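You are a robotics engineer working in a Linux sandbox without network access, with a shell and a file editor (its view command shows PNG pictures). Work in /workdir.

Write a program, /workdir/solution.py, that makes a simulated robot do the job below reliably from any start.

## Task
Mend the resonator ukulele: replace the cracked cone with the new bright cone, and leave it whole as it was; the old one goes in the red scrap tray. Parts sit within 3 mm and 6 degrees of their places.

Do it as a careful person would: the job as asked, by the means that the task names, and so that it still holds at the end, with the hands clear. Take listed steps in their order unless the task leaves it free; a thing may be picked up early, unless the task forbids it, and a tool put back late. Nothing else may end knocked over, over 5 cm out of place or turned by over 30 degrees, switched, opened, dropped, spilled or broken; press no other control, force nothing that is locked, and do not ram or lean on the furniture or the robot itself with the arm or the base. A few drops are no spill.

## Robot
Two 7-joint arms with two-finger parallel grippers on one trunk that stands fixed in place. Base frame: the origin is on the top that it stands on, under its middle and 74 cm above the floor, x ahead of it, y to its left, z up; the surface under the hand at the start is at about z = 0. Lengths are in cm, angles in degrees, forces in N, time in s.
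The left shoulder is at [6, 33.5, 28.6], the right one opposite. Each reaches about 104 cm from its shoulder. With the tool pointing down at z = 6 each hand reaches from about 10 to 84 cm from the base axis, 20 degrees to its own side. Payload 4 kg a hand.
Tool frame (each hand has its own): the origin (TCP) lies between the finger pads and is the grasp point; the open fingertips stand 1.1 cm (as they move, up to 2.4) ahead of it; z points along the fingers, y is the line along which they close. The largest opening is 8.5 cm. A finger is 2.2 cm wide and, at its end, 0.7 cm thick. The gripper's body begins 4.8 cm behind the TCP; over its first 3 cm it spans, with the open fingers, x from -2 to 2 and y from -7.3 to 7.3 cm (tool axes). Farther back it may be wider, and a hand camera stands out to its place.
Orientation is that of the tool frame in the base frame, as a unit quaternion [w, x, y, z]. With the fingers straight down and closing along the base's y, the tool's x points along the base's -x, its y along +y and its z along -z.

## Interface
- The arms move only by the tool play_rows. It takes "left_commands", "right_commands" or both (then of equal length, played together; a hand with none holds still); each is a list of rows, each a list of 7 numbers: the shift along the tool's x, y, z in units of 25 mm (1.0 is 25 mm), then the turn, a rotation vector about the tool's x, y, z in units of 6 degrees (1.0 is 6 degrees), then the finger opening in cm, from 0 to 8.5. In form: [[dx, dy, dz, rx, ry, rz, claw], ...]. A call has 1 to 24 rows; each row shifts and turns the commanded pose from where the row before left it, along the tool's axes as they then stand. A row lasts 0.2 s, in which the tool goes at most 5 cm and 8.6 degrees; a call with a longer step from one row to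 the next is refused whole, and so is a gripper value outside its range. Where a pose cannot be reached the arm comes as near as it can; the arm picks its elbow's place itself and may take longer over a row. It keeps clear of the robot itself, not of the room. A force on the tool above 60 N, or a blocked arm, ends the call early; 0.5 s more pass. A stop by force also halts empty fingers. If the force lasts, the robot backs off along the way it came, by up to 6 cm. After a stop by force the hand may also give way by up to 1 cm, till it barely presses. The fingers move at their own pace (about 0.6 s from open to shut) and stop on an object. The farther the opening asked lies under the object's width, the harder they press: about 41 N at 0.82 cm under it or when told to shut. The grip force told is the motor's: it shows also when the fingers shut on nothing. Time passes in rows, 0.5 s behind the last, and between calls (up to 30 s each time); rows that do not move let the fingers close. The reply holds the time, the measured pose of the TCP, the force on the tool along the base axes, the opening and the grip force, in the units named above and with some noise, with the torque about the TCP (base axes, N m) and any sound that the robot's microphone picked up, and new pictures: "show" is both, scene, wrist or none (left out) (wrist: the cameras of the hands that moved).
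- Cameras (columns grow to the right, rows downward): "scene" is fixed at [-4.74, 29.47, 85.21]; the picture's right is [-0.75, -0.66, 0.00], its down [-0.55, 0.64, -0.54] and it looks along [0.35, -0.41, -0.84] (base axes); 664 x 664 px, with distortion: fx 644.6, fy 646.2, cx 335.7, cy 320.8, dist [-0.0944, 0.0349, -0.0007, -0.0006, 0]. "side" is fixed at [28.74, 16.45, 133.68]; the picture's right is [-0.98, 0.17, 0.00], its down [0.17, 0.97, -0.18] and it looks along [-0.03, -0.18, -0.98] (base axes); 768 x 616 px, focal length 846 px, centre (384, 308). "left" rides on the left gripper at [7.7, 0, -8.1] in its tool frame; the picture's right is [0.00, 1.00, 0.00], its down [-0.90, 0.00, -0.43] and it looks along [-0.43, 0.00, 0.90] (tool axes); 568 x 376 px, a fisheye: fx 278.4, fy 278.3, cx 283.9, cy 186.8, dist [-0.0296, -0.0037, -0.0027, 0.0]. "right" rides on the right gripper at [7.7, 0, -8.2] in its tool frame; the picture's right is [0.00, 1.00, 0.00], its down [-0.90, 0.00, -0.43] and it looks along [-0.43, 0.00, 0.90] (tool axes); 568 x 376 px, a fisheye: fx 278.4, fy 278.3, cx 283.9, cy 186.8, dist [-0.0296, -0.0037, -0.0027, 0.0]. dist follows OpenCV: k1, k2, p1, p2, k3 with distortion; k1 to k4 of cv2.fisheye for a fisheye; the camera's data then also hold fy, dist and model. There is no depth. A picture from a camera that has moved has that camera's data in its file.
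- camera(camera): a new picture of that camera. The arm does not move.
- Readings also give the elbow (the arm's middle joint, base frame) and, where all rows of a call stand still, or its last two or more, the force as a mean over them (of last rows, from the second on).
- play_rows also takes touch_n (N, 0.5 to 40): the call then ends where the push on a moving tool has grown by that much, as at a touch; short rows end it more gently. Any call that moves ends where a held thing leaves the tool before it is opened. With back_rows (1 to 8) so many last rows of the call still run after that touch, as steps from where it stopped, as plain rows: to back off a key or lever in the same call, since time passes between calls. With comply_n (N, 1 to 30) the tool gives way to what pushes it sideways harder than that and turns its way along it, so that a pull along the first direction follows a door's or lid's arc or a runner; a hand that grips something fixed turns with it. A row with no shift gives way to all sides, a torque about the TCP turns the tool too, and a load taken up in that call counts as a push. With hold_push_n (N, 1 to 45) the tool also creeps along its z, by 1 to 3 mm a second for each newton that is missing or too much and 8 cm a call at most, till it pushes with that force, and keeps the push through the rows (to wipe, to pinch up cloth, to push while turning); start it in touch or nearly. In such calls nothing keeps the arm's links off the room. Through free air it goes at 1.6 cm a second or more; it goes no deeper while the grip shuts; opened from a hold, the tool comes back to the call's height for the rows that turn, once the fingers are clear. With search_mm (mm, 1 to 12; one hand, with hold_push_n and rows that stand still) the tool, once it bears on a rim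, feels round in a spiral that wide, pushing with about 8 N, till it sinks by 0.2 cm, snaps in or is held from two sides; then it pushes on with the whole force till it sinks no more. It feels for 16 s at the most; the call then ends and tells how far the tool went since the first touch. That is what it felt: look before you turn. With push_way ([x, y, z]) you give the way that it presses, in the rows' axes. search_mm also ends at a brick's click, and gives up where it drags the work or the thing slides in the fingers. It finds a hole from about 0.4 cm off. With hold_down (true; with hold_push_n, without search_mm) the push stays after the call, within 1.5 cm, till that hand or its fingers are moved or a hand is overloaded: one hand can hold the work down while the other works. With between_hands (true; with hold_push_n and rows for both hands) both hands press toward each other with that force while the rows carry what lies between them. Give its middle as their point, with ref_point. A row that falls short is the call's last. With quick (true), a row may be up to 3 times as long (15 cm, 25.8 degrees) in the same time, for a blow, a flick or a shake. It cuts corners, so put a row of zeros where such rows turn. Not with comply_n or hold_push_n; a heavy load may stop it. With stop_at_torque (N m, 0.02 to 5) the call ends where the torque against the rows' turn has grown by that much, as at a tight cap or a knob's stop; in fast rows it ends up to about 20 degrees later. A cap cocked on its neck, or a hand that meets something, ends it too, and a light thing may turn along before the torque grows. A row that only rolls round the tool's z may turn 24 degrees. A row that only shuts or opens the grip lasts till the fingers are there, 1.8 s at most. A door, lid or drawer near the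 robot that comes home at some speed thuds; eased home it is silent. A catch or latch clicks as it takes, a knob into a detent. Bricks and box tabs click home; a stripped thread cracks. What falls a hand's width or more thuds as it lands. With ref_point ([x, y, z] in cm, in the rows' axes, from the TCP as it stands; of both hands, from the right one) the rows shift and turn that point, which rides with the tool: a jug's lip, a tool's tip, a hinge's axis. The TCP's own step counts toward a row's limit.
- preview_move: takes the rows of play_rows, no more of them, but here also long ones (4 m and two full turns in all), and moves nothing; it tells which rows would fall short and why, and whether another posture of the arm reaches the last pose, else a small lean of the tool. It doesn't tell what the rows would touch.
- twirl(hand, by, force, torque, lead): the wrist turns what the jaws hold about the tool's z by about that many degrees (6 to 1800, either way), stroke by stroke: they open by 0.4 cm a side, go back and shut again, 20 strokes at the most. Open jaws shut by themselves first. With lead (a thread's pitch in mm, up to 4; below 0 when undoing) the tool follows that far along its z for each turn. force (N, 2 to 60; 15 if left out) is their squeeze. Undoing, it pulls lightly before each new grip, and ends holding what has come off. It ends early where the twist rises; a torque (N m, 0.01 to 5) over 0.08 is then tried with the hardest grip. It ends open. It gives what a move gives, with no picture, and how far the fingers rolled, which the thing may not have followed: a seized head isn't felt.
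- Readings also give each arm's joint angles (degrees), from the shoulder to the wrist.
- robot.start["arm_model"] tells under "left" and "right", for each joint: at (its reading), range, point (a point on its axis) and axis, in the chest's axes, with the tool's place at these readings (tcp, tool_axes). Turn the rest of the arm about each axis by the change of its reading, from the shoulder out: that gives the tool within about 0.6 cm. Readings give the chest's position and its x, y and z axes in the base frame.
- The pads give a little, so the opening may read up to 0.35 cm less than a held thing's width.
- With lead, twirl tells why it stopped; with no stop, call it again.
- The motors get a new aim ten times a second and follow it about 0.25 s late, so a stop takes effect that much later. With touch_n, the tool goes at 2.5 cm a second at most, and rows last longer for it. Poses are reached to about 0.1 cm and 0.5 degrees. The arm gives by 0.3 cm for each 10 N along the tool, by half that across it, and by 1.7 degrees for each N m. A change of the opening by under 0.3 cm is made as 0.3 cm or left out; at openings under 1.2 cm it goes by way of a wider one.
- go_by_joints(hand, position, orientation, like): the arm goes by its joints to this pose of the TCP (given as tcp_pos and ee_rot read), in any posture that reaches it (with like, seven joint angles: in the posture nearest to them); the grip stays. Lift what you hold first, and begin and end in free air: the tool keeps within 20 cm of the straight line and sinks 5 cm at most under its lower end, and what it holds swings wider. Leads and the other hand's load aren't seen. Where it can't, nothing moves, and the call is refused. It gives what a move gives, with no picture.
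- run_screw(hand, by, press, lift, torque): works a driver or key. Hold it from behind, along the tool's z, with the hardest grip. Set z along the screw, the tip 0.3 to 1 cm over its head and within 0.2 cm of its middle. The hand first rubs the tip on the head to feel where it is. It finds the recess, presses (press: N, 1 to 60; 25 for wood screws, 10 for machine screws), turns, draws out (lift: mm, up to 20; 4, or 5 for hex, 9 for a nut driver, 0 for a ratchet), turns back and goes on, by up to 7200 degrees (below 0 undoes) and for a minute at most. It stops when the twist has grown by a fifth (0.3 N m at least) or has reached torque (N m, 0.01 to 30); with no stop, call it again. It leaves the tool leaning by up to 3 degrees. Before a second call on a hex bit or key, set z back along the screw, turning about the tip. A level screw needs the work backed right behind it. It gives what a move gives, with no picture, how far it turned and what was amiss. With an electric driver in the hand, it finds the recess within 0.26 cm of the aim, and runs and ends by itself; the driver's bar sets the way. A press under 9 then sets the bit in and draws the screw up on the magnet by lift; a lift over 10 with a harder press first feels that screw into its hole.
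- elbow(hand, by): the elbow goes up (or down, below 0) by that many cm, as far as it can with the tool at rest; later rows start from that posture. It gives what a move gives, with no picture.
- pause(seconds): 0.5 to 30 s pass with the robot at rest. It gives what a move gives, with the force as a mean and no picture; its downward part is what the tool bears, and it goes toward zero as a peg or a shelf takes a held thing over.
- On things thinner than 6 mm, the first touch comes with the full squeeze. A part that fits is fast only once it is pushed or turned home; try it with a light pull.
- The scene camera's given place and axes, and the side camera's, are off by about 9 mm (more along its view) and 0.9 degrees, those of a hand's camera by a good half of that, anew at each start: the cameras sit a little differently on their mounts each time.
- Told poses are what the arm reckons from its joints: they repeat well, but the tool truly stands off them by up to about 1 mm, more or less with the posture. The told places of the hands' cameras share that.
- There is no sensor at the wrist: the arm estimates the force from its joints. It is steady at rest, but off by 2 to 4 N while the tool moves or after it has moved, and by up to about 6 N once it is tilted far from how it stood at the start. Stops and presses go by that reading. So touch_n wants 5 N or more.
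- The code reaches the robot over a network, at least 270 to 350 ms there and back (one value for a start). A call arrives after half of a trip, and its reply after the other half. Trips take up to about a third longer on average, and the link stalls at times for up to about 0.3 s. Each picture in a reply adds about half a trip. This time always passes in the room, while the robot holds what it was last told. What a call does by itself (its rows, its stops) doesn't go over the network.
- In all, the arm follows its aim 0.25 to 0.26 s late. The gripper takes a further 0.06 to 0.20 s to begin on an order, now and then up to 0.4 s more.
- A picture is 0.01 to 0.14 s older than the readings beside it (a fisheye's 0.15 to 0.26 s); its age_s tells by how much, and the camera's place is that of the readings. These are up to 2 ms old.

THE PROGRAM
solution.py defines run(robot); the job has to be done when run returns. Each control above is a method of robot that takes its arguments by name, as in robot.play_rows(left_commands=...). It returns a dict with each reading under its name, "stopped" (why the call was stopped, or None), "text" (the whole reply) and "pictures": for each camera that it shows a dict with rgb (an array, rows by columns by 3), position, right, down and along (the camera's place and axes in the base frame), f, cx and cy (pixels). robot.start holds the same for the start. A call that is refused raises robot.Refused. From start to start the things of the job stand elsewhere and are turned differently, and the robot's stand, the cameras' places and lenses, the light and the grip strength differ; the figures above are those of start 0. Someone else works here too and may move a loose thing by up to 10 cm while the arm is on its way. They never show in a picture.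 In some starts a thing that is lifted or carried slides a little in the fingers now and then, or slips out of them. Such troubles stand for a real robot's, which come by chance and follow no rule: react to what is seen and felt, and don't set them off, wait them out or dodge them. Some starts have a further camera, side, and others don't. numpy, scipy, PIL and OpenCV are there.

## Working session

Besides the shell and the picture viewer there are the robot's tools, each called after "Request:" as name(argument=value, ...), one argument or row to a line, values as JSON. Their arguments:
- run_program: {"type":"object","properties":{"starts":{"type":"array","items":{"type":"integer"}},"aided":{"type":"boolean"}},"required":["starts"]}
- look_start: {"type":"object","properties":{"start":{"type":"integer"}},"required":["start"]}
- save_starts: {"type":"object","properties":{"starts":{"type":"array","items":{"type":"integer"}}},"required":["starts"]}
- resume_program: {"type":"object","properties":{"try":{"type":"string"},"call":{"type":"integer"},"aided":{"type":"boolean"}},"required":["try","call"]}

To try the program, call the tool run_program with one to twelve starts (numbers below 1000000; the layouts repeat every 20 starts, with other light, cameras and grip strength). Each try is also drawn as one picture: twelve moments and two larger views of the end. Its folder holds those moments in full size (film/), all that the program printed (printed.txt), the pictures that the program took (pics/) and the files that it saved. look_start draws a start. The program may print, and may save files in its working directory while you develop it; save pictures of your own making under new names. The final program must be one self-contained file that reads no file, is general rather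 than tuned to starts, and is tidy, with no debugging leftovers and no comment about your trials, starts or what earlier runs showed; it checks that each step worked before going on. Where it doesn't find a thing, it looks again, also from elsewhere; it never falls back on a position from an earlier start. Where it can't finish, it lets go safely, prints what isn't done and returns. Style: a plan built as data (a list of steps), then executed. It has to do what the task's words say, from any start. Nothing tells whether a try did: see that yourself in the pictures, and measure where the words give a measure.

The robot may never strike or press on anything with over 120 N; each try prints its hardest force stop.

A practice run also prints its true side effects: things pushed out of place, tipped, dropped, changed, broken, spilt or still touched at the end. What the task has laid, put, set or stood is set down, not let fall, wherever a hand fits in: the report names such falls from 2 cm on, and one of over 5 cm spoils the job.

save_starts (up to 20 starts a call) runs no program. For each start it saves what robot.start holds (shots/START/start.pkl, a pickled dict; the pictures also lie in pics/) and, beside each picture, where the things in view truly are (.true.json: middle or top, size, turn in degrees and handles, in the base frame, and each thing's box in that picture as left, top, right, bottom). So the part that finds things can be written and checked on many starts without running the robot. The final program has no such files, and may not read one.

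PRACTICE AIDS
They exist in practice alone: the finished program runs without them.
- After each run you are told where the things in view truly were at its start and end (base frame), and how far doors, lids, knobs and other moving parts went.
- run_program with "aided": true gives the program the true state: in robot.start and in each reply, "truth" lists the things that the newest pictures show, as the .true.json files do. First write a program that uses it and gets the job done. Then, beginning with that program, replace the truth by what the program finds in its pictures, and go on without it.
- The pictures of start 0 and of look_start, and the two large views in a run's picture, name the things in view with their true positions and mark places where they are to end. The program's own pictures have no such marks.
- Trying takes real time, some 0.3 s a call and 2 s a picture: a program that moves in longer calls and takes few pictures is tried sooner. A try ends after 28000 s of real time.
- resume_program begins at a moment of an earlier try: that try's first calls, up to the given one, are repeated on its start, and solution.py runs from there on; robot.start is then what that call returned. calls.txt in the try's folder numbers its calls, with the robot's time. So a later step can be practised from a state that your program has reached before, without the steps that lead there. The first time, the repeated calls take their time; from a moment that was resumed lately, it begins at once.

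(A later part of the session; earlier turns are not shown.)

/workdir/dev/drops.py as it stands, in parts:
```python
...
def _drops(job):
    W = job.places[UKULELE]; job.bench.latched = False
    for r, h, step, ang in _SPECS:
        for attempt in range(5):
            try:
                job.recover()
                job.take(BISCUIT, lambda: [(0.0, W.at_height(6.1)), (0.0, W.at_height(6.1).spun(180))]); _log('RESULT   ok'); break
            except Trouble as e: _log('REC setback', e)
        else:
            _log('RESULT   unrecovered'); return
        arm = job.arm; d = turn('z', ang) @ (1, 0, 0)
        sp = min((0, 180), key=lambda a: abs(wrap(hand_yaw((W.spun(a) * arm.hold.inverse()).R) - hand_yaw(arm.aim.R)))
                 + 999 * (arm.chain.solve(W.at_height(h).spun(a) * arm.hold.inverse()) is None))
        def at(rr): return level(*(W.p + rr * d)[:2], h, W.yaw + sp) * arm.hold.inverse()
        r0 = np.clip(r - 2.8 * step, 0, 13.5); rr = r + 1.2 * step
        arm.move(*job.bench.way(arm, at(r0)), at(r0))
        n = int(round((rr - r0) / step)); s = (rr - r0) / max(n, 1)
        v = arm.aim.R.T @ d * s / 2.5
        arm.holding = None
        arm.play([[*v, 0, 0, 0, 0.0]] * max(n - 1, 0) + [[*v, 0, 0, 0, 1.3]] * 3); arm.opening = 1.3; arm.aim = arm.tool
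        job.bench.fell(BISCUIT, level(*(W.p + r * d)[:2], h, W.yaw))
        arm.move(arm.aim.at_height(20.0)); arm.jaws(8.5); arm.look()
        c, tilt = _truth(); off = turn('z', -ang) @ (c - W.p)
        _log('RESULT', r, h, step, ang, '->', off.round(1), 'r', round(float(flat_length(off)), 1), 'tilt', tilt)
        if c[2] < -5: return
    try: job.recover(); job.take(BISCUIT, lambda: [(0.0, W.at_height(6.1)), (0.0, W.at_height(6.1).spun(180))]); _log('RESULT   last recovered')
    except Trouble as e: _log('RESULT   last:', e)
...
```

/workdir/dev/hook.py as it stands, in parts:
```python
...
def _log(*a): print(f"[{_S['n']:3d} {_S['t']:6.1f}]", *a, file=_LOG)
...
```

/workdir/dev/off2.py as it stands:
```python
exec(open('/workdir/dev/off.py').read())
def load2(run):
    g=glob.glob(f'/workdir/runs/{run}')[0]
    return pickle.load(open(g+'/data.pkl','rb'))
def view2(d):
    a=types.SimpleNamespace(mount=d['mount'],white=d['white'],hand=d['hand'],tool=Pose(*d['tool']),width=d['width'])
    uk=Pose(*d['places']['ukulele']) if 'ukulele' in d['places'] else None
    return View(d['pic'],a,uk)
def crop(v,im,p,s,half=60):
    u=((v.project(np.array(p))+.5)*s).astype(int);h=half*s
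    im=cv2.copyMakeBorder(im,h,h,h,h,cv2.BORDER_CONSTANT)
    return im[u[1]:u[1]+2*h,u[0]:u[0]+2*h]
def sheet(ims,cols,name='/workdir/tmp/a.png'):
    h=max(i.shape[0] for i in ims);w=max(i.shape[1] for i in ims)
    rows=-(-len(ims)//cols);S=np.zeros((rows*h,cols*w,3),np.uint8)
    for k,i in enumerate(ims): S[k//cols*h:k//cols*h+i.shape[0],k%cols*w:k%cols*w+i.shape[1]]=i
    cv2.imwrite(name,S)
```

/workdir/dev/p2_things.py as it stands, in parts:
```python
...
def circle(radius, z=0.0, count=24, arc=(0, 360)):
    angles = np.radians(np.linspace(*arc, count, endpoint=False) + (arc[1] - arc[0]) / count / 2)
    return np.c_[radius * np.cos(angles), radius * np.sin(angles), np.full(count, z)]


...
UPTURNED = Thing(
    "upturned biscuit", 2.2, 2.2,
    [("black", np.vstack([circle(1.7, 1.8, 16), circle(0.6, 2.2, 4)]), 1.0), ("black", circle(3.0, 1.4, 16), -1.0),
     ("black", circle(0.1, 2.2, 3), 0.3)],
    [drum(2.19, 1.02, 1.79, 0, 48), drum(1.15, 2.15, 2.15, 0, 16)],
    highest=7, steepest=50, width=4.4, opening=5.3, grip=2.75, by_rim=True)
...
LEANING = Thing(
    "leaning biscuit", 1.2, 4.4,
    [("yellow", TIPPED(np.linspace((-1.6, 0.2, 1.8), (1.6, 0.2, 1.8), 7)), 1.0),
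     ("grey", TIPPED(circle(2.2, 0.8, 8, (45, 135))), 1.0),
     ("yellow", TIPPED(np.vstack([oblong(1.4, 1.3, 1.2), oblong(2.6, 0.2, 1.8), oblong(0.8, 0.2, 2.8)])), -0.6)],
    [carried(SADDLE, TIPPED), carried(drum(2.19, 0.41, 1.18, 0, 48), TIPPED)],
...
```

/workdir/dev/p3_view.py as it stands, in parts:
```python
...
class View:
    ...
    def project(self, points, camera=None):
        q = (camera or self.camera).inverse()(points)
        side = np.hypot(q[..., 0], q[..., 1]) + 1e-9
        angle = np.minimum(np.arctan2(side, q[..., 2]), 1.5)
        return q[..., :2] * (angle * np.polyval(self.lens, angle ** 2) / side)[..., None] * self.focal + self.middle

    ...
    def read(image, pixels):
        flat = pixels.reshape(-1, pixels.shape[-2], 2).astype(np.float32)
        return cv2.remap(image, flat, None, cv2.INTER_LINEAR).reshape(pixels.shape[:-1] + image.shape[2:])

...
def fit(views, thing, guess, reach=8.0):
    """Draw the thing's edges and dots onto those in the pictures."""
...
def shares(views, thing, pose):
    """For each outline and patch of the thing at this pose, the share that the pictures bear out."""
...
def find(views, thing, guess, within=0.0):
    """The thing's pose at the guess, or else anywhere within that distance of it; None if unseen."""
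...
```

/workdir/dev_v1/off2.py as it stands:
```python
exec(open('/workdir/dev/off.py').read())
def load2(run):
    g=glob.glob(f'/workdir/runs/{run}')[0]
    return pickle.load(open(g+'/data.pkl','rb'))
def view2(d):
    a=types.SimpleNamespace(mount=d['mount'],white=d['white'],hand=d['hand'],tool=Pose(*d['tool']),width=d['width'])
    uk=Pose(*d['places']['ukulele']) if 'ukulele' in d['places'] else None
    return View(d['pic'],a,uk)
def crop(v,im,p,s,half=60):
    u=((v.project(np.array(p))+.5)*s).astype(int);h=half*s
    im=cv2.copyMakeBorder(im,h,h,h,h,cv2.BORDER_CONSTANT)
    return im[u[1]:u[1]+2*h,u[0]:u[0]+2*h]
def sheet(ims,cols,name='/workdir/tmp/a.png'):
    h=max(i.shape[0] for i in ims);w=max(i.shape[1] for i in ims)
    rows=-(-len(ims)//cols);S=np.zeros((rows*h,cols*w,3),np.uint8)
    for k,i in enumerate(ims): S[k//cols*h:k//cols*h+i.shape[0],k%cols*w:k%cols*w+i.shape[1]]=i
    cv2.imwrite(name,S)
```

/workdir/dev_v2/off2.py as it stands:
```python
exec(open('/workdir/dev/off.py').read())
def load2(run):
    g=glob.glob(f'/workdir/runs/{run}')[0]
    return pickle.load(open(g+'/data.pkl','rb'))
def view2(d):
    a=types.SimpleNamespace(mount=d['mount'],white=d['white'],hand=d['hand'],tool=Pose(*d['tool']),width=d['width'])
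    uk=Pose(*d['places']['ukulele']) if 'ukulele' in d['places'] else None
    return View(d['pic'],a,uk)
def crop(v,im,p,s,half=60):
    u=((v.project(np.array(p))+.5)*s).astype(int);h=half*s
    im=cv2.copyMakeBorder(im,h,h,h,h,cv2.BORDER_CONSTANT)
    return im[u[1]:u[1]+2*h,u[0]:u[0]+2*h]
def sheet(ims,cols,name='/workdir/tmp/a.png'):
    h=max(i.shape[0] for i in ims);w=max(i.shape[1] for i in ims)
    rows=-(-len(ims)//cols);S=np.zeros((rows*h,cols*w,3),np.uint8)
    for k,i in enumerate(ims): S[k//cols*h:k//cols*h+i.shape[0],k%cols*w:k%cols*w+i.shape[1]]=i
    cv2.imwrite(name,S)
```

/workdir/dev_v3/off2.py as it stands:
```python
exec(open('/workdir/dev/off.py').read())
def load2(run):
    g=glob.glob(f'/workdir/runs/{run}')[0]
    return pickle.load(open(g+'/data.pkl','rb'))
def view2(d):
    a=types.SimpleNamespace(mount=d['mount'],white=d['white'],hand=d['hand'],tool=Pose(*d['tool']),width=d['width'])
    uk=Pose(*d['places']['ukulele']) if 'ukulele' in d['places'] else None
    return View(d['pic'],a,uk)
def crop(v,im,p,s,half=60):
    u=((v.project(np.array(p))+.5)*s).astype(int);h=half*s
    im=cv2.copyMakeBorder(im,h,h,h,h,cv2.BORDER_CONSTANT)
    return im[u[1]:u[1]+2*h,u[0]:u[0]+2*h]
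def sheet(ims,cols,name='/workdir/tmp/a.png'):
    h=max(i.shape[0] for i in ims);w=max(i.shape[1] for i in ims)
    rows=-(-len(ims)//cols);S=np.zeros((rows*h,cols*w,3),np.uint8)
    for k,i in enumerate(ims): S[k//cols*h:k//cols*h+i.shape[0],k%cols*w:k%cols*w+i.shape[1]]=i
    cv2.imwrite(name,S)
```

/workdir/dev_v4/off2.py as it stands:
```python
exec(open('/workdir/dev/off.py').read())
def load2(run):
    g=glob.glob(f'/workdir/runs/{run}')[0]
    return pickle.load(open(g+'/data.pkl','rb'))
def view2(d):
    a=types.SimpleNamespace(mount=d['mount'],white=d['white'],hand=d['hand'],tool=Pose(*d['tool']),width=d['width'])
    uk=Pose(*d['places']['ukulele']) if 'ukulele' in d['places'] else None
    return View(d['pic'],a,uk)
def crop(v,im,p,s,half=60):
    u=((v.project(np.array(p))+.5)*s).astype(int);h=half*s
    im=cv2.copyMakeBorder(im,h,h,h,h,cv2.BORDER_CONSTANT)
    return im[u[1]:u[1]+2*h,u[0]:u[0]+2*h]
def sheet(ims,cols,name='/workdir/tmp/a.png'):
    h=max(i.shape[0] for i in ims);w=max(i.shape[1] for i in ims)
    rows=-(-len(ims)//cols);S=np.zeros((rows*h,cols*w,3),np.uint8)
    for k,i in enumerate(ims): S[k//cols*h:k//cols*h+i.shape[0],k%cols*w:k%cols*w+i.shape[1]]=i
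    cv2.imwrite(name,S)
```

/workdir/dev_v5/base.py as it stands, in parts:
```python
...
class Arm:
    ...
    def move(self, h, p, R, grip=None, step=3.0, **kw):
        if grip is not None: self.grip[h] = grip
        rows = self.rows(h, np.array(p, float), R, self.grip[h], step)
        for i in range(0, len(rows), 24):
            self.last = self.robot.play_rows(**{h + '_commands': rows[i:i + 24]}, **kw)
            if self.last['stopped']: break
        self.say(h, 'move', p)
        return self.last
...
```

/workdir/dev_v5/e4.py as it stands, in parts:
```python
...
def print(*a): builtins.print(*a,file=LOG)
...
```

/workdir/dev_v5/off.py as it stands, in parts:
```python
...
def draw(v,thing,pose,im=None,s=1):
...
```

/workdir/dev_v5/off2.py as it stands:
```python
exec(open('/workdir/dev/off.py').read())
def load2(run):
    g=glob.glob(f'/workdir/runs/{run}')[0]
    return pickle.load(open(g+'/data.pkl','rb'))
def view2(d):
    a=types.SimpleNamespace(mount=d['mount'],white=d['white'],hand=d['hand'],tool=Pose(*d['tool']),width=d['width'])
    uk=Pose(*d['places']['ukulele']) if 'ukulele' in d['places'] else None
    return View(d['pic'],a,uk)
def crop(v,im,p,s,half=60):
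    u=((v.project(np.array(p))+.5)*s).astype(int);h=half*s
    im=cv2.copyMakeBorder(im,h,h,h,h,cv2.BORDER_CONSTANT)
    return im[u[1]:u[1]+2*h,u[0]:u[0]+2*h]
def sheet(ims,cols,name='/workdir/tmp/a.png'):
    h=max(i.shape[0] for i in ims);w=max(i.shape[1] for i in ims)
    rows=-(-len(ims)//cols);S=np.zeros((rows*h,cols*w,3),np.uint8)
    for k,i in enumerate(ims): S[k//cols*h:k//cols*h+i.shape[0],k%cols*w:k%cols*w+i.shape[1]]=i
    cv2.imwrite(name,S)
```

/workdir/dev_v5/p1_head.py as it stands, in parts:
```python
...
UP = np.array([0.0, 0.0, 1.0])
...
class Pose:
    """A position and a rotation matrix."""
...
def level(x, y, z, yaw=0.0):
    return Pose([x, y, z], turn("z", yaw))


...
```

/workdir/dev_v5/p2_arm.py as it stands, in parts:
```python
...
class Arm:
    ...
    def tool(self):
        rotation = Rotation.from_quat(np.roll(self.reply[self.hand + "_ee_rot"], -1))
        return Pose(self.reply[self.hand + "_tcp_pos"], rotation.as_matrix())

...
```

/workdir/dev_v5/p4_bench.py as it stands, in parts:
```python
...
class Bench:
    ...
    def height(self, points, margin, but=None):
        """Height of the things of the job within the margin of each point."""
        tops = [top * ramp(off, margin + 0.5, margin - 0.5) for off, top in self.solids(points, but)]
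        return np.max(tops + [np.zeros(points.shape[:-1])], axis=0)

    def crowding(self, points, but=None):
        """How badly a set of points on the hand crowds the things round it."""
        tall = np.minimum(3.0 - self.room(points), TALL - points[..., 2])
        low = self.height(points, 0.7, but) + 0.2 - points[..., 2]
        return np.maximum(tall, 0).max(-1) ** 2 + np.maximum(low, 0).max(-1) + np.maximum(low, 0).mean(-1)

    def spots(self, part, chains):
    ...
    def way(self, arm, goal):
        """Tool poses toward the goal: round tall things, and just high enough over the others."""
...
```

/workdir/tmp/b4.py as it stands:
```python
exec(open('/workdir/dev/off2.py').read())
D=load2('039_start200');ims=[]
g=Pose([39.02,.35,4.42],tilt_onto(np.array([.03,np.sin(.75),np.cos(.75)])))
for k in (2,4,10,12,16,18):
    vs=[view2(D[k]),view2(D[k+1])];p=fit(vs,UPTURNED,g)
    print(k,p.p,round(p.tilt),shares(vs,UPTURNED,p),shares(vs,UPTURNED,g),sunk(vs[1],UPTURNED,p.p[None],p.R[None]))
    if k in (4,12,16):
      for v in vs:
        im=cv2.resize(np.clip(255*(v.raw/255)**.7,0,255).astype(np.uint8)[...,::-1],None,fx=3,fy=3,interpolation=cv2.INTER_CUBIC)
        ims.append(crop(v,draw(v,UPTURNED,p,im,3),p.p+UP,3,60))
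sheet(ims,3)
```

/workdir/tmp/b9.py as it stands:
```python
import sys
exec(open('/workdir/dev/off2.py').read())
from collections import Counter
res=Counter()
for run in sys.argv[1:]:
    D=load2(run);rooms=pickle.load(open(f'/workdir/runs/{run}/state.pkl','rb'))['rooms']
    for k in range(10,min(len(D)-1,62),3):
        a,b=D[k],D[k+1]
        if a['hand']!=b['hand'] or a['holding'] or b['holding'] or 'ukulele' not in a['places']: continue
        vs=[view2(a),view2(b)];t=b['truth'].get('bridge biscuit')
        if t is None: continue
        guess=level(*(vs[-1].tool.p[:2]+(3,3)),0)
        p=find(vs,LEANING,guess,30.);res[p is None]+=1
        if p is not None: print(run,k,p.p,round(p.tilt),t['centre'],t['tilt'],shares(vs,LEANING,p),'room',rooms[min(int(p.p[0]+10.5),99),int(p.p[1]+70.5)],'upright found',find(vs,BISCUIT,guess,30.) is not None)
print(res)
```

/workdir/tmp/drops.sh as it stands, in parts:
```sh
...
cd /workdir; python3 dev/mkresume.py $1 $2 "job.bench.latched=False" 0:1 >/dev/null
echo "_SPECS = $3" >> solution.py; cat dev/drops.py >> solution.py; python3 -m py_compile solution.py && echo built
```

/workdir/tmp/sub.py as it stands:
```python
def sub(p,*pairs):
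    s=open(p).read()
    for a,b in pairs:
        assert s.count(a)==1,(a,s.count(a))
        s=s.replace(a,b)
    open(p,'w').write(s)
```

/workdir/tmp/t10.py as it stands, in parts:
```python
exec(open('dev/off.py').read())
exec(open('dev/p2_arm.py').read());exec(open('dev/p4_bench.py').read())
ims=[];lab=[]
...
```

```bash
cd /workdir && grep -E 'choose|find upturned.*err' runs/044_start306/log.txt | awk -F'[][ ]+' '($2>=131 && $2<=246)' | grep choose | sed -E 's/ +/ /g' | cut -c1-100; python3 - <<'E'
exec(open('tmp/sub.py').read())
sub('dev/p4_bench.py',("""        low = self.height(points, 0.7, but) + 0.2 - points[..., 2]
        return np.maximum(tall, 0).max(-1) ** 2 + np.maximum(low, 0).max(-1) + np.maximum(low, 0).mean(-1)
""","""        low = np.maximum(self.height(points, 0.7, but) + 0.2 - points[..., 2], 0)
        return np.maximum(tall, 0).max(-1) ** 2 + 5 * (low.max(-1) + low.mean(-1))
"""))
E
sed -n '253,255p' runs/044_start306/calls.txt; python3 dev/mkresume.py 044_start306 99 "job.bench.latched=False; P[BISCUIT]=level(29.8,3.5,5.9,0)" 7:8
```

```text
[131 590.8] choose left cost 4.7 yaw -0 lean 0 -> [29.16 1.07 4.13] tilt 0.0 yaw -0.0 0.1s
[144 617.2] choose left cost 7.0 yaw 0 lean 15 -> [29.26 1.13 4.11] tilt 5.4 yaw -0.0 0.1s
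[156 637.7] choose left cost 6.5 yaw 30 lean 15 -> [29.47 1.32 4.08] tilt 10.1 yaw -0.0 0.1s
[168 658.4] choose left cost 7.1 yaw -15 lean 0 -> [29.32 1.51 4.12] tilt 10.6 yaw -0.0 0.1s
[180 679.2] choose left cost 7.3 yaw 90 lean 15 -> [29.17 1.44 4.15] tilt 0.0 yaw -0.0 0.1s
[196 713.0] choose left cost 8.3 yaw -15 lean 15 -> [29.27 1.45 4.06] tilt 0.0 yaw -0.0 0.1s
[209 738.4] choose left cost 8.2 yaw -0 lean 15 -> [29.23 1.47 4.15] tilt 0.0 yaw -0.0 0.2s
[221 760.7] choose left cost 6.1 yaw -0 lean 15 -> [29.54 1.44 4.08] tilt 8.9 yaw -0.0 0.1s
[233 780.8] choose left cost 4.6 yaw -0 lean 0 -> [29.29 1.32 4.16] tilt 0.0 yaw -0.0 0.1s
[245 802.0] choose left cost 7.5 yaw 90 lean 15 -> [29.35 1.36 4.06] tilt 0.0 yaw -0.0 0.1s
253 516.6 s play_rows
254 517.0 s camera
255 519.5 s play_rows
1605 ../solution.py
```

Request:
resume_program(
  try="044_start306",
  call=254,
  aided=true,
)

```text
start 306: the program ran to its end; ended at 814 s after 124 calls; force stops 0; side effects: none; picture: runs/045_start306/film.png
truly, at the start (base frame, cm): bright cone middle [17.3, 16.5, 1.6], turned -90.0 degrees; bridge biscuit middle [29.8, -4.5, 7.2], turned -90.0 degrees; cover plate middle [29.8, -4.5, 7.4], turned -90.0 degrees; cracked cone middle [29.8, -4.5, 5.0], turned -90.0 degrees; red scrap tray top [21.3, -28.0, 0.4], turned 90.0 degrees; ukulele leaflet middle [53.2, 2.0, 13.3], turned -91.0 degrees; resonator ukulele middle [29.8, 14.5, 3.5], turned -90.0 degrees; red scrap tray middle [21.3, -28.0, 1.0], turned -90.0 degrees
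truly, at the end (base frame, cm): bright cone middle [29.7, -4.6, 5.0], turned -92.0 degrees; bridge biscuit middle [29.8, -4.6, 7.2], turned -90.0 degrees; cover plate middle [48.1, 37.8, 2.0], turned -60.0 degrees; cracked cone middle [21.3, -28.1, 2.0], turned -89.0 degrees; red scrap tray top [21.3, -28.0, 0.4], turned 90.0 degrees; resonator ukulele middle [29.8, 14.5, 3.5], turned -90.0 degrees; ukulele leaflet middle [53.2, 2.0, 13.3], turned -91.0 degrees; red scrap tray middle [21.3, -28.0, 1.0], turned -90.0 degrees
setback (set the biscuit on the cone): the biscuit has tumbled over
```

```bash
cd /workdir && d=$(ls -d runs/* | tail -1); echo $d; sed -E 's/ +/ /g' $d/log.txt | grep -E 'choose|GRIP|PRINT|upturned.*err|ELBOW' | cut -c1-165 | head -40
```

```text
runs/045_start306
[ 0 0.0] choose left cost 0.1 yaw -0 lean 0 -> [29.86 9.05 6.5 ] tilt 0.0 yaw 0.0 0.1s
[ 49 634.7] find upturned biscuit* [14, 15] [28.95 0.67 3.94] tilt 13.0 yaw 0.0 [0.96 0.59 0.71 0.95 0.72] err [ 0.2 -0.03 -0.39] true tilt 175 yaw -4 1.2s
[ 53 645.1] find upturned biscuit* [16, 17] [29.07 0.85 4.32] tilt 8.2 yaw 0.0 [0.89 0.7 0.95 0.86 0.99] err [0.08 0.08 0.01] true tilt 175 yaw -4 0.1s
[ 53 645.1] PRINT setback (set the biscuit on the cone): the biscuit has tumbled over
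[ 53 645.1] choose right cost 16.3 yaw -90 lean 15 -> [29.07 0.85 4.32] tilt 8.2 yaw 0.0 0.1s
[ 59 658.7] find upturned biscuit* [18, 19] [29.03 0.78 4.12] tilt 8.7 yaw 0.0 [0.92 0.7 1. 0.87 1. ] err [ 0.13 0.05 -0.19] true tilt 175 yaw -4 0.1s
[ 61 662.6] find upturned biscuit* [20] [29.13 0.9 4.18] tilt 7.2 yaw 0.0 [0.91 0.45 1. 0.87 1. ] err [ 0.13 0.09 -0.13] true tilt 175 yaw -4 0.1s
[ 61 662.6] find upturned biscuit* [18, 19, 20] [29.06 0.81 4.12] tilt 7.9 yaw -0.0 [0.91 0.64 1. 0.87 1. ] err [ 0.13 0.06 -0.19] true tilt 175 yaw -4 0.1s
[ 97 768.6] PRINT done: recover from the setback
[ 97 768.6] choose left cost 0.2 yaw -0 lean 0 -> [29.9 -4.54 6.1 ] tilt 0.0 yaw -0.0 0.0s
[101 775.0] choose left cost 0.2 yaw -0 lean 0 -> [29.78 -4.49 6.1 ] tilt 0.0 yaw 0.1 0.0s
[123 813.4] PRINT done: set the biscuit on the cone
```

```bash
cd /workdir && cat > tmp/b10.py <<'E'
exec(open('/workdir/dev/off2.py').read())
D=load2('045_start306');ims=[]
g=Pose([28.95,.75,4.3],np.eye(3))
for k in range(0,18,2):
    vs=[view2(D[k]),view2(D[k+1])];p=fit(vs,UPTURNED,g)
    f=find(vs,UPTURNED,level(29.8,3.5,5.9),25.)
    print(k,vs[1].tool.p,p.p,round(p.tilt),shares(vs,UPTURNED,p),'found',f and f.p,vs[1].read(vs[1].rgb,vs[1].project(p(circle(1.7,1.8,8)))[None])[0].mean(0))
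    if k in (0,2,6):
        v=vs[1];im=cv2.resize(np.clip(v.raw,0,255).astype(np.uint8)[...,::-1],None,fx=3,fy=3,interpolation=cv2.INTER_CUBIC)
        ims.append(crop(v,draw(v,UPTURNED,p,im,3),p.p+UP,3,55))
sheet(ims,3)
E
python3 tmp/b10.py; sed -E 's/ +/ /g' runs/045_start306/log.txt | sed -n '3,32p' | grep -v None | cut -c1-170
```

```text
0 [29.77  3.47 17.68] [29.19  1.08  4.13] 9 [0.91 0.79 0.47 0.97 0.4 ] found [29.19  1.07  4.11] [0.28 0.29 0.31]
2 [29.75  3.47 27.88] [29.43  1.21  4.15] 18 [0.86 0.81 0.   0.96 0.  ] found None [0.39 0.41 0.44]
4 [33.97 18.03 32.99] [29.36  1.    4.04] 14 [0.98 0.76 0.   0.97 0.  ] found None [0.4  0.41 0.44]
6 [45.99 36.01 33.07] [28.95  0.75  4.3 ] 0 [0.5 0.5 0.5 0.5 0.5] found None [0. 0. 0.]
8 [23.9  -5.   33.02] [29.06  0.83  4.2 ] 10 [0.92 0.56 0.37 0.93 0.37] found None [0.35 0.36 0.38]
10 [27.03 -4.98 33.04] [29.28  1.2   4.29] 16 [0.88 0.67 0.48 0.93 0.42] found None [0.28 0.28 0.3 ]
12 [ 41.97 -14.05  33.05] [28.82  0.94  4.22] 9 [0.84 0.67 0.07 0.85 0.05] found None [0.39 0.4  0.42]
14 [30.04 11.91 33.03] [29.42  1.11  4.01] 16 [0.93 0.64 0.68 0.99 0.67] found [28.95  0.67  3.94] [0.3  0.31 0.33]
16 [29.    0.76 17.93] [29.09  1.13  4.22] 7 [0.88 0.56 0.95 0.87 0.99] found [29.06  0.85  4.33] [0.2  0.2  0.21]
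[ 0 0.0] TAKE biscuit
[ 0 0.0] choose left cost 0.1 yaw -0 lean 0 -> [29.86 9.05 6.5 ] tilt 0.0 yaw 0.0 0.1s
[ 6 529.8] SEARCH biscuit
[ 49 634.7] find upturned biscuit* [14, 15] [28.95 0.67 3.94] tilt 13.0 yaw 0.0 [0.96 0.59 0.71 0.95 0.72] err [ 0.2 -0.03 -0.39] true tilt 175 yaw -4 1.2s
[ 53 645.1] find upturned biscuit* [16, 17] [29.07 0.85 4.32] tilt 8.2 yaw 0.0 [0.89 0.7 0.95 0.86 0.99] err [0.08 0.08 0.01] true tilt 175 yaw -4 0.1s
[ 53 645.1] !! search the biscuit has tumbled over
[ 53 645.1] !! take the biscuit has tumbled over
```

View /workdir/tmp/a.png

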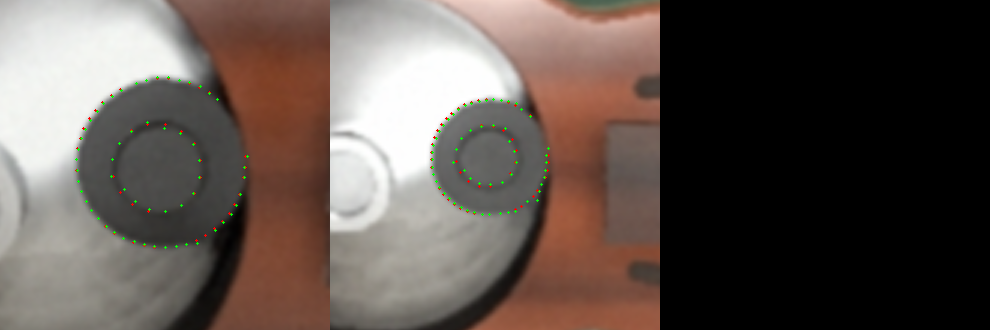

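```bash
cd /workdir && python3 - <<'E'
exec(open('tmp/sub.py').read())
sub('dev/p2_things.py',('[("black", np.vstack([circle(1.7, 1.8, 16), circle(0.6, 2.2, 4)]), 1.0), ("black", circle(3.0, 1.4, 16), -1.0),\n     ("black", circle(0.1, 2.2, 3), 0.3)],',
 '[("grey", np.vstack([circle(1.7, 1.8, 16), circle(0.6, 2.2, 4)]), 1.0), ("grey", circle(3.0, 1.4, 16), -1.0),\n     ("grey", circle(0.1, 2.2, 3), 0.3)],'))
E
python3 tmp/b10.py | cut -c1-120; python3 tmp/b4.py; sed 's/LEANING/UPTURNED/g' tmp/b9.py > tmp/b11.py; (python3 tmp/b11.py 037_start300 037_start302 037_start304 037_start309 037_start311 > tmp/o1 & python3 tmp/b11.py 037_start301 037_start303 037_start306 037_start308 037_start310 > tmp/o2; wait); cat tmp/o1 tmp/o2
```

```text
0 [29.77  3.47 17.68] [29.19  1.08  4.13] 9 [0.91 0.79 0.97 0.88 1.  ] found [29.14  1.08  4.15] [0.28 0.29 0.31]
2 [29.75  3.47 27.88] [29.43  1.21  4.15] 18 [0.86 0.81 0.67 0.94 0.71] found [28.96  0.88  4.15] [0.39 0.41 0.44]
4 [33.97 18.03 32.99] [29.36  1.    4.04] 14 [0.98 0.76 0.62 0.97 0.64] found [29.34  1.    4.  ] [0.4  0.41 0.44]
6 [45.99 36.01 33.07] [28.95  0.75  4.3 ] 0 [0.5 0.5 0.5 0.5 0.5] found None [0. 0. 0.]
8 [23.9  -5.   33.02] [29.06  0.83  4.2 ] 10 [0.92 0.56 0.99 0.85 1.  ] found [29.19  0.76  4.19] [0.35 0.36 0.38]
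10 [27.03 -4.98 33.04] [29.28  1.2   4.29] 16 [0.88 0.67 0.99 0.8  1.  ] found [29.43  0.85  4.38] [0.28 0.28 0.3 ]
12 [ 41.97 -14.05  33.05] [28.82  0.94  4.22] 9 [0.84 0.67 0.93 0.77 0.92] found [28.84  0.96  4.2 ] [0.39 0.4  0.42]
14 [30.04 11.91 33.03] [29.42  1.11  4.01] 16 [0.93 0.64 1.   0.94 1.  ] found [29.55  1.03  3.99] [0.3  0.31 0.33]
16 [29.    0.76 17.93] [29.09  1.13  4.22] 7 [0.88 0.56 1.   0.74 1.  ] found [29.04  0.85  4.35] [0.2  0.2  0.21]
2 [39.01  0.39  4.52] 40 [0.75 0.93 0.93 0.93 1.  ] [0.49 0.5  0.94 0.92 1.  ] [-0.4]
4 [39.01  0.31  4.29] 42 [0.68 0.79 1.   0.85 1.  ] [0.52 0.59 0.99 0.86 1.  ] [-0.13]
10 [39.05  0.32  4.31] 42 [0.69 0.76 1.   0.83 1.  ] [0.64 0.56 1.   0.84 1.  ] [-0.14]
12 [38.96  0.4   4.42] 39 [0.71 0.9  0.99 0.5  1.  ] [0.37 0.5  0.99 0.35 1.  ] [-0.33]
16 [39.04  0.3   4.36] 42 [0.71 0.76 1.   0.83 1.  ] [0.57 0.56 1.   0.85 1.  ] [-0.19]
18 [38.96  0.4   4.38] 39 [0.68 0.87 1.   0.47 1.  ] [0.4  0.56 1.   0.36 1.  ] [-0.27]
037_start300 52 [66.41 24.05  5.03] 44 [39.7, -4.4, 7.2] 0 [0.97 0.87 0.76 0.88 0.88] room 1.0 upright found False
037_start302 13 [34.75 10.3   5.37] 35 [34.8, -9.5, 7.2] 0 [0.54 0.61 0.76 0.64 0.92] room 13.0 upright found False
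037_start302 22 [34.23 12.07  5.5 ] 8 [34.9, 4.0, 7.6] 0 [0.54 0.44 0.76 0.66 1.  ] room 14.0 upright found False
037_start302 25 [34.79 12.59  4.52] 11 [34.9, 4.0, 7.6] 0 [0.76 0.5  0.72 0.58 0.88] room 13.0 upright found True
037_start302 34 [34.65 12.37  4.74] 12 [34.9, 4.0, 7.6] 0 [0.67 0.47 0.77 0.71 1.  ] room 13.0 upright found True
037_start302 43 [34.77 14.67  4.4 ] 28 [34.9, 4.0, 7.6] 0 [0.67 0.44 0.75 0.58 0.96] room 13.0 upright found True
037_start302 46 [35.04 15.87  5.06] 24 [34.9, 4.0, 7.6] 0 [0.57 0.44 0.76 0.73 1.  ] room 13.0 upright found True
037_start302 49 [35.15 22.92  4.74] 18 [34.8, -9.5, 7.2] 0 [0.61 0.79 0.65 0.7  1.  ] room 13.92838827718412 upright found True
037_start302 61 [34.45 11.26  5.06] 19 [34.8, -9.5, 7.2] 0 [0.65 0.59 0.76 0.61 1.  ] room 14.0 upright found False
037_start304 13 [40.35 22.99  3.64] 0 [39.8, -4.5, 7.2] 0 [0.68 0.76 0.43 0.66 0.99] room 14.142135623730951 upright found False
037_start304 19 [39.08 12.46  6.41] 0 [39.8, -4.5, 7.2] 0 [0.68 0.61 0.43 0.77 0.86] room 15.0 upright found True
037_start304 34 [40.21 19.14  3.93] 13 [39.7, 9.0, 7.6] 0 [0.7  0.64 0.59 0.74 0.97] room 14.0 upright found True
037_start304 52 [68.58 16.66  3.53] 45 [39.6, -4.5, 7.2] 0 [0.97 0.82 0.84 0.75 0.88] room 0.0 upright found False
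037_start309 22 [34.71 15.78  4.44] 31 [35.3, -3.9, 5.4] 21 [0.73 0.67 0.78 0.72 0.96] room 14.0 upright found False
037_start309 28 [ 9.95 -3.98  3.17] 43 [30.1, -3.0, 7.1] 0 [0.63 0.5  0.71 0.97 1.  ] room 3.0 upright found True
037_start309 34 [35.35 11.57  3.88] 17 [35.1, 3.9, 7.6] 0 [0.71 0.73 0.67 0.73 1.  ] room 14.0 upright found True
037_start309 52 [34.74 10.97  4.78] 45 [35.1, 3.9, 7.6] 0 [0.84 0.7  0.76 0.7  0.99] room 14.0 upright found True
037_start311 13 [29.76 17.83  4.35] 39 [29.8, -4.5, 7.2] 0 [0.81 0.7  0.82 0.63 0.96] room 14.866068747318506 upright found False
037_start311 22 [30.33 16.8   4.45] 37 [29.9, 9.0, 7.6] 0 [0.55 0.53 0.75 0.73 1.  ] room 14.560219778561036 upright found False
037_start311 25 [29.08 13.21  5.75] 6 [29.9, 9.0, 7.6] 0 [0.68 0.71 0.73 0.69 0.88] room 15.0 upright found True
037_start311 52 [53.18 15.01  4.73] 32 [29.9, -4.6, 7.2] 0 [0.58 0.61 0.86 0.79 0.85] room 2.0 upright found False
Counter({True: 35, False: 21})
037_start301 13 [39.13 10.01  5.85] 9 [39.8, -9.5, 7.2] 0 [0.64 0.36 0.6  0.64 0.97] room 13.0 upright found False
037_start301 19 [40.09 17.48  4.06] 42 [39.7, -9.5, 7.2] 0 [0.71 0.8  0.68 0.76 0.72] room 12.0 upright found True
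037_start301 22 [40.05 12.69  4.13] 19 [39.7, 4.1, 7.6] 0 [0.62 0.39 0.75 0.65 0.99] room 12.0 upright found False
037_start301 25 [ 67.84 -21.47   2.37] 10 [39.7, 4.1, 7.6] 0 [0.48 0.66 0.88 0.56 0.88] room 1.0 upright found True
037_start301 34 [39.65 19.17  5.36] 32 [39.7, 4.1, 7.6] 0 [0.83 0.84 0.77 0.73 0.91] room 12.0 upright found True
037_start301 46 [39.92 14.24  5.19] 28 [39.7, 4.1, 7.6] 0 [0.5  0.44 0.77 0.72 1.  ] room 12.0 upright found True
037_start301 49 [40.25 12.19  4.38] 31 [39.7, -9.4, 7.2] 0 [0.67 0.41 0.67 0.78 1.  ] room 12.0 upright found True
037_start301 61 [39.47 20.7   4.23] 39 [39.7, -9.4, 7.2] 0 [0.76 0.73 0.7  0.8  0.69] room 13.0 upright found False
037_start303 13 [40.05 17.14  4.2 ] 15 [39.8, -4.5, 7.2] 0 [0.66 0.67 0.64 0.65 1.  ] room 14.0 upright found False
037_start303 22 [39.54 15.45  5.45] 7 [39.9, 8.9, 7.6] 0 [0.48 0.41 0.69 0.73 1.  ] room 13.601470508735444 upright found False
037_start303 25 [38.72 11.67  6.56] 0 [39.9, 8.9, 7.6] 0 [0.64 0.55 0.61 0.81 0.87] room 14.035668847618199 upright found True
037_start303 34 [38.49 13.29  7.08] 25 [39.9, 8.9, 7.6] 0 [0.61 0.61 0.68 0.73 0.9 ] room 15.132745950421556 upright found True
037_start303 43 [40.   19.02  4.01] 35 [39.9, 8.9, 7.6] 0 [0.66 0.79 0.75 0.71 1.  ] room 14.0 upright found True
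037_start303 49 [39.92 17.75  4.25] 11 [39.9, -2.8, 7.6] 0 [0.76 0.61 0.72 0.67 0.93] room 14.0 upright found True
037_start303 55 [38.73 12.62  6.66] 16 [39.8, 9.1, 7.6] 0 [0.69 0.53 0.65 0.77 0.95] room 14.142135623730951 upright found True
037_start303 61 [40.05 18.1   4.09] 7 [39.8, -4.5, 7.2] 0 [0.75 0.44 0.66 0.59 1.  ] room 14.0 upright found True
037_start306 13 [29.57 16.6   4.81] 21 [29.8, -4.5, 7.2] 0 [0.65 0.59 0.81 0.68 1.  ] room 14.0 upright found False
037_start306 19 [30.35 24.59  3.42] 10 [29.8, -4.5, 7.2] 0 [0.8  0.73 0.79 0.68 0.94] room 14.142135623730951 upright found True
037_start306 22 [ 21.29 -41.24   0.5 ] 44 [29.8, 9.0, 7.6] 0 [0.5  0.76 0.88 0.57 0.88] room 3.0 upright found False
037_start306 25 [29.35  9.03  6.94] 46 [29.8, 9.0, 7.6] 0 [0.54 0.5  0.81 0.87 0.98] room 15.0 upright found True
037_start306 31 [ 22.15 -40.87   1.1 ] 45 [29.8, 9.0, 7.6] 0 [0.52 0.49 0.94 0.55 1.  ] room 3.0 upright found False
037_start306 34 [29.69  9.24  6.48] 52 [29.8, 9.0, 7.6] 0 [0.6  0.41 0.79 0.8  1.  ] room 14.0 upright found True
037_start306 43 [29.14  7.17  6.2 ] 6 [29.8, 9.0, 7.6] 0 [0.47 0.33 0.61 0.82 1.  ] room 15.0 upright found True
037_start306 58 [29.64 20.51  4.61] 22 [29.9, -4.5, 7.2] 0 [0.66 0.59 0.73 0.53 0.91] room 14.0 upright found False
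037_start308 13 [40.67 22.13  3.47] 18 [39.8, -4.5, 7.2] 0 [0.69 0.53 0.69 0.73 1.  ] room 12.529964086141668 upright found False
037_start308 22 [40.01 18.53  4.31] 23 [39.8, 9.1, 7.6] 0 [0.53 0.59 0.7  0.67 1.  ] room 12.36931687685298 upright found False
037_start308 25 [39.48 13.63  5.44] 0 [39.8, 9.1, 7.6] 0 [0.6  0.71 0.53 0.77 0.88] room 13.0 upright found True
037_start308 34 [40.22 22.66  3.92] 0 [39.8, 9.1, 7.6] 0 [0.66 0.64 0.63 0.65 1.  ] room 13.892443989449804 upright found True
037_start308 49 [40.89 27.69  3.31] 16 [39.8, -4.3, 7.2] 0 [0.6  0.65 0.64 0.71 1.  ] room 16.278820596099706 upright found True
037_start308 52 [56.9  58.17  4.19] 6 [39.8, -4.3, 7.2] 0 [0.62 0.5  0.8  0.56 0.88] room 10.0 upright found False
037_start308 61 [39.87 22.69  4.13] 20 [39.8, -4.3, 7.2] 0 [0.79 0.53 0.64 0.63 0.95] room 13.892443989449804 upright found False
037_start310 13 [29.89 15.11  4.48] 17 [29.8, -9.5, 7.2] 0 [0.48 0.7  0.74 0.65 1.  ] room 14.0 upright found False
037_start310 22 [30.1  16.36  4.11] 21 [29.7, 4.1, 7.6] 0 [0.68 0.61 0.83 0.56 0.94] room 14.0 upright found False
037_start310 25 [30.21 12.11  4.01] 0 [29.7, 4.1, 7.6] 0 [0.73 0.45 0.74 0.68 0.88] room 14.0 upright found True
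037_start310 34 [29.93 12.03  4.67] 11 [29.7, 4.1, 7.6] 0 [0.64 0.61 0.74 0.59 1.  ] room 14.0 upright found True
037_start310 40 [-0.21  1.81  3.62] 29 [29.7, 4.1, 7.6] 0 [0.67 0.39 0.87 0.77 0.88] room 0.0 upright found False
037_start310 46 [29.67 12.38  5.4 ] 11 [29.7, 4.1, 7.6] 0 [0.67 0.61 0.68 0.62 1.  ] room 14.0 upright found True
037_start310 52 [29.2  14.09  5.67] 9 [29.7, -9.4, 7.2] 0 [0.67 0.39 0.78 0.7  1.  ] room 15.0 upright found True
037_start310 55 [61.45 14.45  0.64] 46 [29.7, -9.4, 7.2] 0 [0.6  0.71 0.86 0.88 0.88] room 0.0 upright found False
Counter({False: 39, True: 18})
```

```bash
cd /workdir && python3 - <<'E'
exec(open('tmp/sub.py').read())
sub('dev/p2_things.py',('[("grey", np.vstack([circle(1.7, 1.8, 16), circle(0.6, 2.2, 4)]), 1.0), ("grey", circle(3.0, 1.4, 16), -1.0),\n     ("grey", circle(0.1, 2.2, 3), 0.3)],',
'[("black", np.vstack([circle(1.7, 1.8, 16), circle(0.6, 2.2, 4)]), 1.0), ("black", circle(3.0, 1.4, 16), -1.0),\n     ("black", circle(0.1, 2.2, 3), 0.3)],'))
sub('dev/drops.py',("        arm.move(*job.bench.way(arm, at(r0)), at(r0))\n","        try: arm.move(*job.bench.way(arm, at(r0)), at(r0))\n        except Trouble as e: _log('RESULT real slip'); continue\n"))
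E
cp -r dev dev_v6; tmp/drops.sh 037_start302 155 '[(r,7.6,s,90) for r,s in ((9.0,-2),(8.0,-2),(7.0,2),(8.5,-2),(6.0,2),(7.5,-2),(6.5,2),(9.5,-2),(6.8,1),(7.4,-1),(3.0,-2))]'; sed -n '153,156p' runs/037_start302/calls.txt
```

```text
built
153 299.6 s camera
154 302.2 s play_rows
155 302.5 s camera
156 304.9 s play_rows
```

Request:
resume_program(
  try="037_start302",
  call=155,
  aided=true,
)

```text
start 302: the program ran to its end; ended at 791 s after 223 calls; force stops 0; side effects: none; picture: runs/046_start302/film.png
truly, at the start (base frame, cm): bright cone middle [22.3, 11.5, 1.6], turned -90.0 degrees; bridge biscuit middle [34.8, -9.5, 7.2], turned -90.0 degrees; cover plate middle [34.8, -9.5, 7.4], turned -90.0 degrees; cracked cone middle [34.8, -9.5, 5.0], turned -90.0 degrees; red scrap tray top [26.3, -33.0, 0.4], turned 90.0 degrees; ukulele leaflet middle [57.0, -2.8, 13.3], turned -89.0 degrees; red scrap tray middle [26.3, -33.0, 1.0], turned -90.0 degrees; resonator ukulele middle [34.8, 9.5, 3.5], turned -90.0 degrees
truly, at the end (base frame, cm): bright cone middle [34.8, -9.6, 5.0], turned -90.0 degrees; bridge biscuit middle [49.6, 58.4, 1.1], turned -55.0 degrees; cover plate middle [54.1, 34.0, 2.0], turned -60.0 degrees; cracked cone middle [26.3, -33.1, 2.0], turned -87.0 degrees; red scrap tray top [26.3, -33.0, 0.4], turned 90.0 degrees; resonator ukulele middle [34.8, 9.5, 3.5], turned -90.0 degrees; ukulele leaflet middle [57.0, -2.8, 13.3], turned -89.0 degrees
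```

```bash
cd /workdir && d=$(ls -d runs/* | tail -1); echo $d; grep -E 'RESULT|REC|GRIP|limit|ELBOW|TOPPLE|leant' $d/log.txt | sed -E 's/ +/ /g' | cut -c1-130 | head -70
```

```text
runs/046_start302
[ 12 323.8] RESULT ok
[ 17 330.6] RESULT 9.0 7.6 -2 90 -> [ 8.8 -0.1 7.4] r 8.8 tilt 16
[ 29 351.1] RESULT ok
[ 34 358.8] RESULT 8.0 7.6 -2 90 -> [5.8 0. 5.3] r 5.8 tilt 134
[ 50 389.2] REC setback the biscuit has tumbled over
[104 517.6] RESULT ok
[109 526.0] RESULT 7.0 7.6 2 90 -> [8.2 0. 7.1] r 8.2 tilt 1
[121 546.2] RESULT ok
[126 553.6] RESULT 8.5 7.6 -2 90 -> [6.6 0. 6.2] r 6.6 tilt 77
[185 691.2] REC setback the biscuit has tumbled over
[185 691.2] TOPPLE
[216 774.0] ELBOW left [20.61, 38.6, 67.6] [38.06 12.81 41.95] 90
[219 783.4] REC setback the biscuit slipped out of the fingers
[220 787.5] REC setback the right hand did not get there: it fell short
[221 789.0] REC setback the right hand did not get there: it fell short
[222 790.4] REC setback the right hand did not get there: it fell short
[222 790.4] RESULT unrecovered
```

```bash
cd /workdir && sed -E 's/ +/ /g' runs/046_start302/log.txt | awk -F'[][ ]+' '($2>=126)' | grep -E 'find.*err|TOPPLE|text|!!' | cut -c1-165 | head -24; cat > tmp/b10.py <<'E'
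exec(open('/workdir/dev/off2.py').read())
D=load2('046_start302');ims=[]
ks=[k for k,d in enumerate(D) if 127<=d['n']<=185]
g=level(34.8,-2.75,4.0,0)
for k in ks[::2]:
    vs=[view2(D[k]),view2(D[k+1])];p=fit(vs,LEANING,g)
    print(k,vs[1].tool.p,p.p,round(p.tilt),shares(vs,LEANING,p),vs[1].read(vs[1].rgb,vs[1].project(p(LEANING.patches[0][1]))[None])[0].mean(0),vs[1].read(vs[1].rgb,vs[1].project(p(LEANING.patches[1][1]))[None])[0].mean(0))
    if k in ks[:6]:
        v=vs[1];im=cv2.resize(np.clip(v.raw,0,255).astype(np.uint8)[...,::-1],None,fx=3,fy=3,interpolation=cv2.INTER_CUBIC)
        ims.append(crop(v,draw(v,LEANING,p,im,3),p.p+2*UP,3,55))
sheet(ims,3)
E
python3 tmp/b10.py
```

```text
[148 598.2] find leaning biscuit [31, 32] [34.94 -2.01 3.43] tilt 13.0 yaw 3.5 [0.73 0.69 0.99 0.93 0.83] err [-0.03 0.48 -0.62] true tilt 77 yaw 42 1.3s
[181 680.0] find leaning biscuit [41, 42] [34.85 -2.25 4.18] tilt 15.3 yaw 4.1 [0.67 0.7 0.69 0.98 0.92] err [-0.3 0.29 0.1 ] true tilt 77 yaw 42 2.4s
[185 691.2] find leaning biscuit [43, 44] [34.81 -2.77 3.71] tilt 0.0 yaw -2.4 [0.5 0.55 0.54 0.99 0.95] err [ 0.11 0.13 -0.29] true tilt 77 yaw 42 2.1s
[185 691.2] !! search the biscuit has tumbled over
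[185 691.2] !! take the biscuit has tumbled over
[185 691.2] TOPPLE
[196 720.0] find upturned biscuit* [45, 46] [34.93 -3.85 3.96] tilt 6.4 yaw -2.4 [0.54 0.87 1. 0.73 1. ] err [ 0.03 0.22 -0.35] true tilt 161 yaw 164 0.6s
[198 724.3] find upturned biscuit* [47] [34.85 -3.84 4.05] tilt 8.1 yaw -2.4 [0.46 0.66 0.98 0.56 1. ] err [-0. 0.22 -0.26] true tilt 161 yaw 164 0.6s
[198 724.3] find upturned biscuit* [45, 46, 47] [34.87 -3.86 4.04] tilt 7.8 yaw -2.4 [0.51 0.72 0.99 0.67 1. ] err [ 0. 0.2 -0.27] true tilt 161 yaw 164 0.1s
[215 772.3] text play_rows ['heard: thud', 'stopped in row 1 (right hand): the held thing left the tool; the commanded pose is now the measured one'] [38.02 7.79 42.
[219 783.4] !! turn_over the biscuit slipped out of the fingers
[220 787.5] !! take the right hand did not get there: it fell short
[221 789.0] !! take the right hand did not get there: it fell short
[222 790.4] !! take the right hand did not get there: it fell short
25 [34.66 -0.92 18.46] [34.49 -2.23  4.56] 9 [0.41 0.71 0.17 0.98 0.96] [0.62 0.56 0.5 ] [0.27 0.28 0.3 ]
27 [34.62 -1.   28.7 ] [34.93 -2.31  4.61] 16 [0.5  0.7  0.   0.94 1.  ] [0.71 0.67 0.62] [0.29 0.29 0.31]
29 [26.96 -5.   32.99] [35.11 -2.44  2.74] 2 [0.75 0.49 0.61 0.63 0.94] [0.76 0.68 0.58] [0.37 0.34 0.34]
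31 [ 42.02 -13.96  33.03] [35.04 -2.01  3.45] 14 [0.73 0.69 0.99 0.92 0.83] [0.82 0.71 0.53] [0.33 0.33 0.34]
33 [34.94 -1.98 17.48] [34.97 -2.8   3.99] 5 [0.48 0.51 0.28 0.97 0.98] [0.64 0.58 0.51] [0.31 0.31 0.32]
35 [30.1  12.   32.95] [34.58 -2.76  3.5 ] 8 [0.57 0.69 0.   0.99 1.  ] [0.75 0.71 0.68] [0.27 0.27 0.29]
37 [33.98 17.95 32.97] [35.08 -2.63  3.21] 11 [0.26 0.97 0.   0.93 1.  ] [0.56 0.55 0.54] [0.33 0.33 0.34]
39 [45.95 36.07 33.  ] [34.8  -2.75  4.  ] 0 [0.5 0.5 0.5 0.5 0.5] [0. 0. 0.] [0. 0. 0.]
41 [23.95 -4.99 32.99] [34.79 -2.25  4.18] 15 [0.67 0.68 0.69 0.98 0.92] [0.65 0.56 0.44] [0.26 0.25 0.27]
43 [34.81 -2.25 18.2 ] [34.79 -2.66  3.8 ] 2 [0.55 0.52 0.55 0.99 0.94] [0.51 0.43 0.34] [0.24 0.24 0.25]
```

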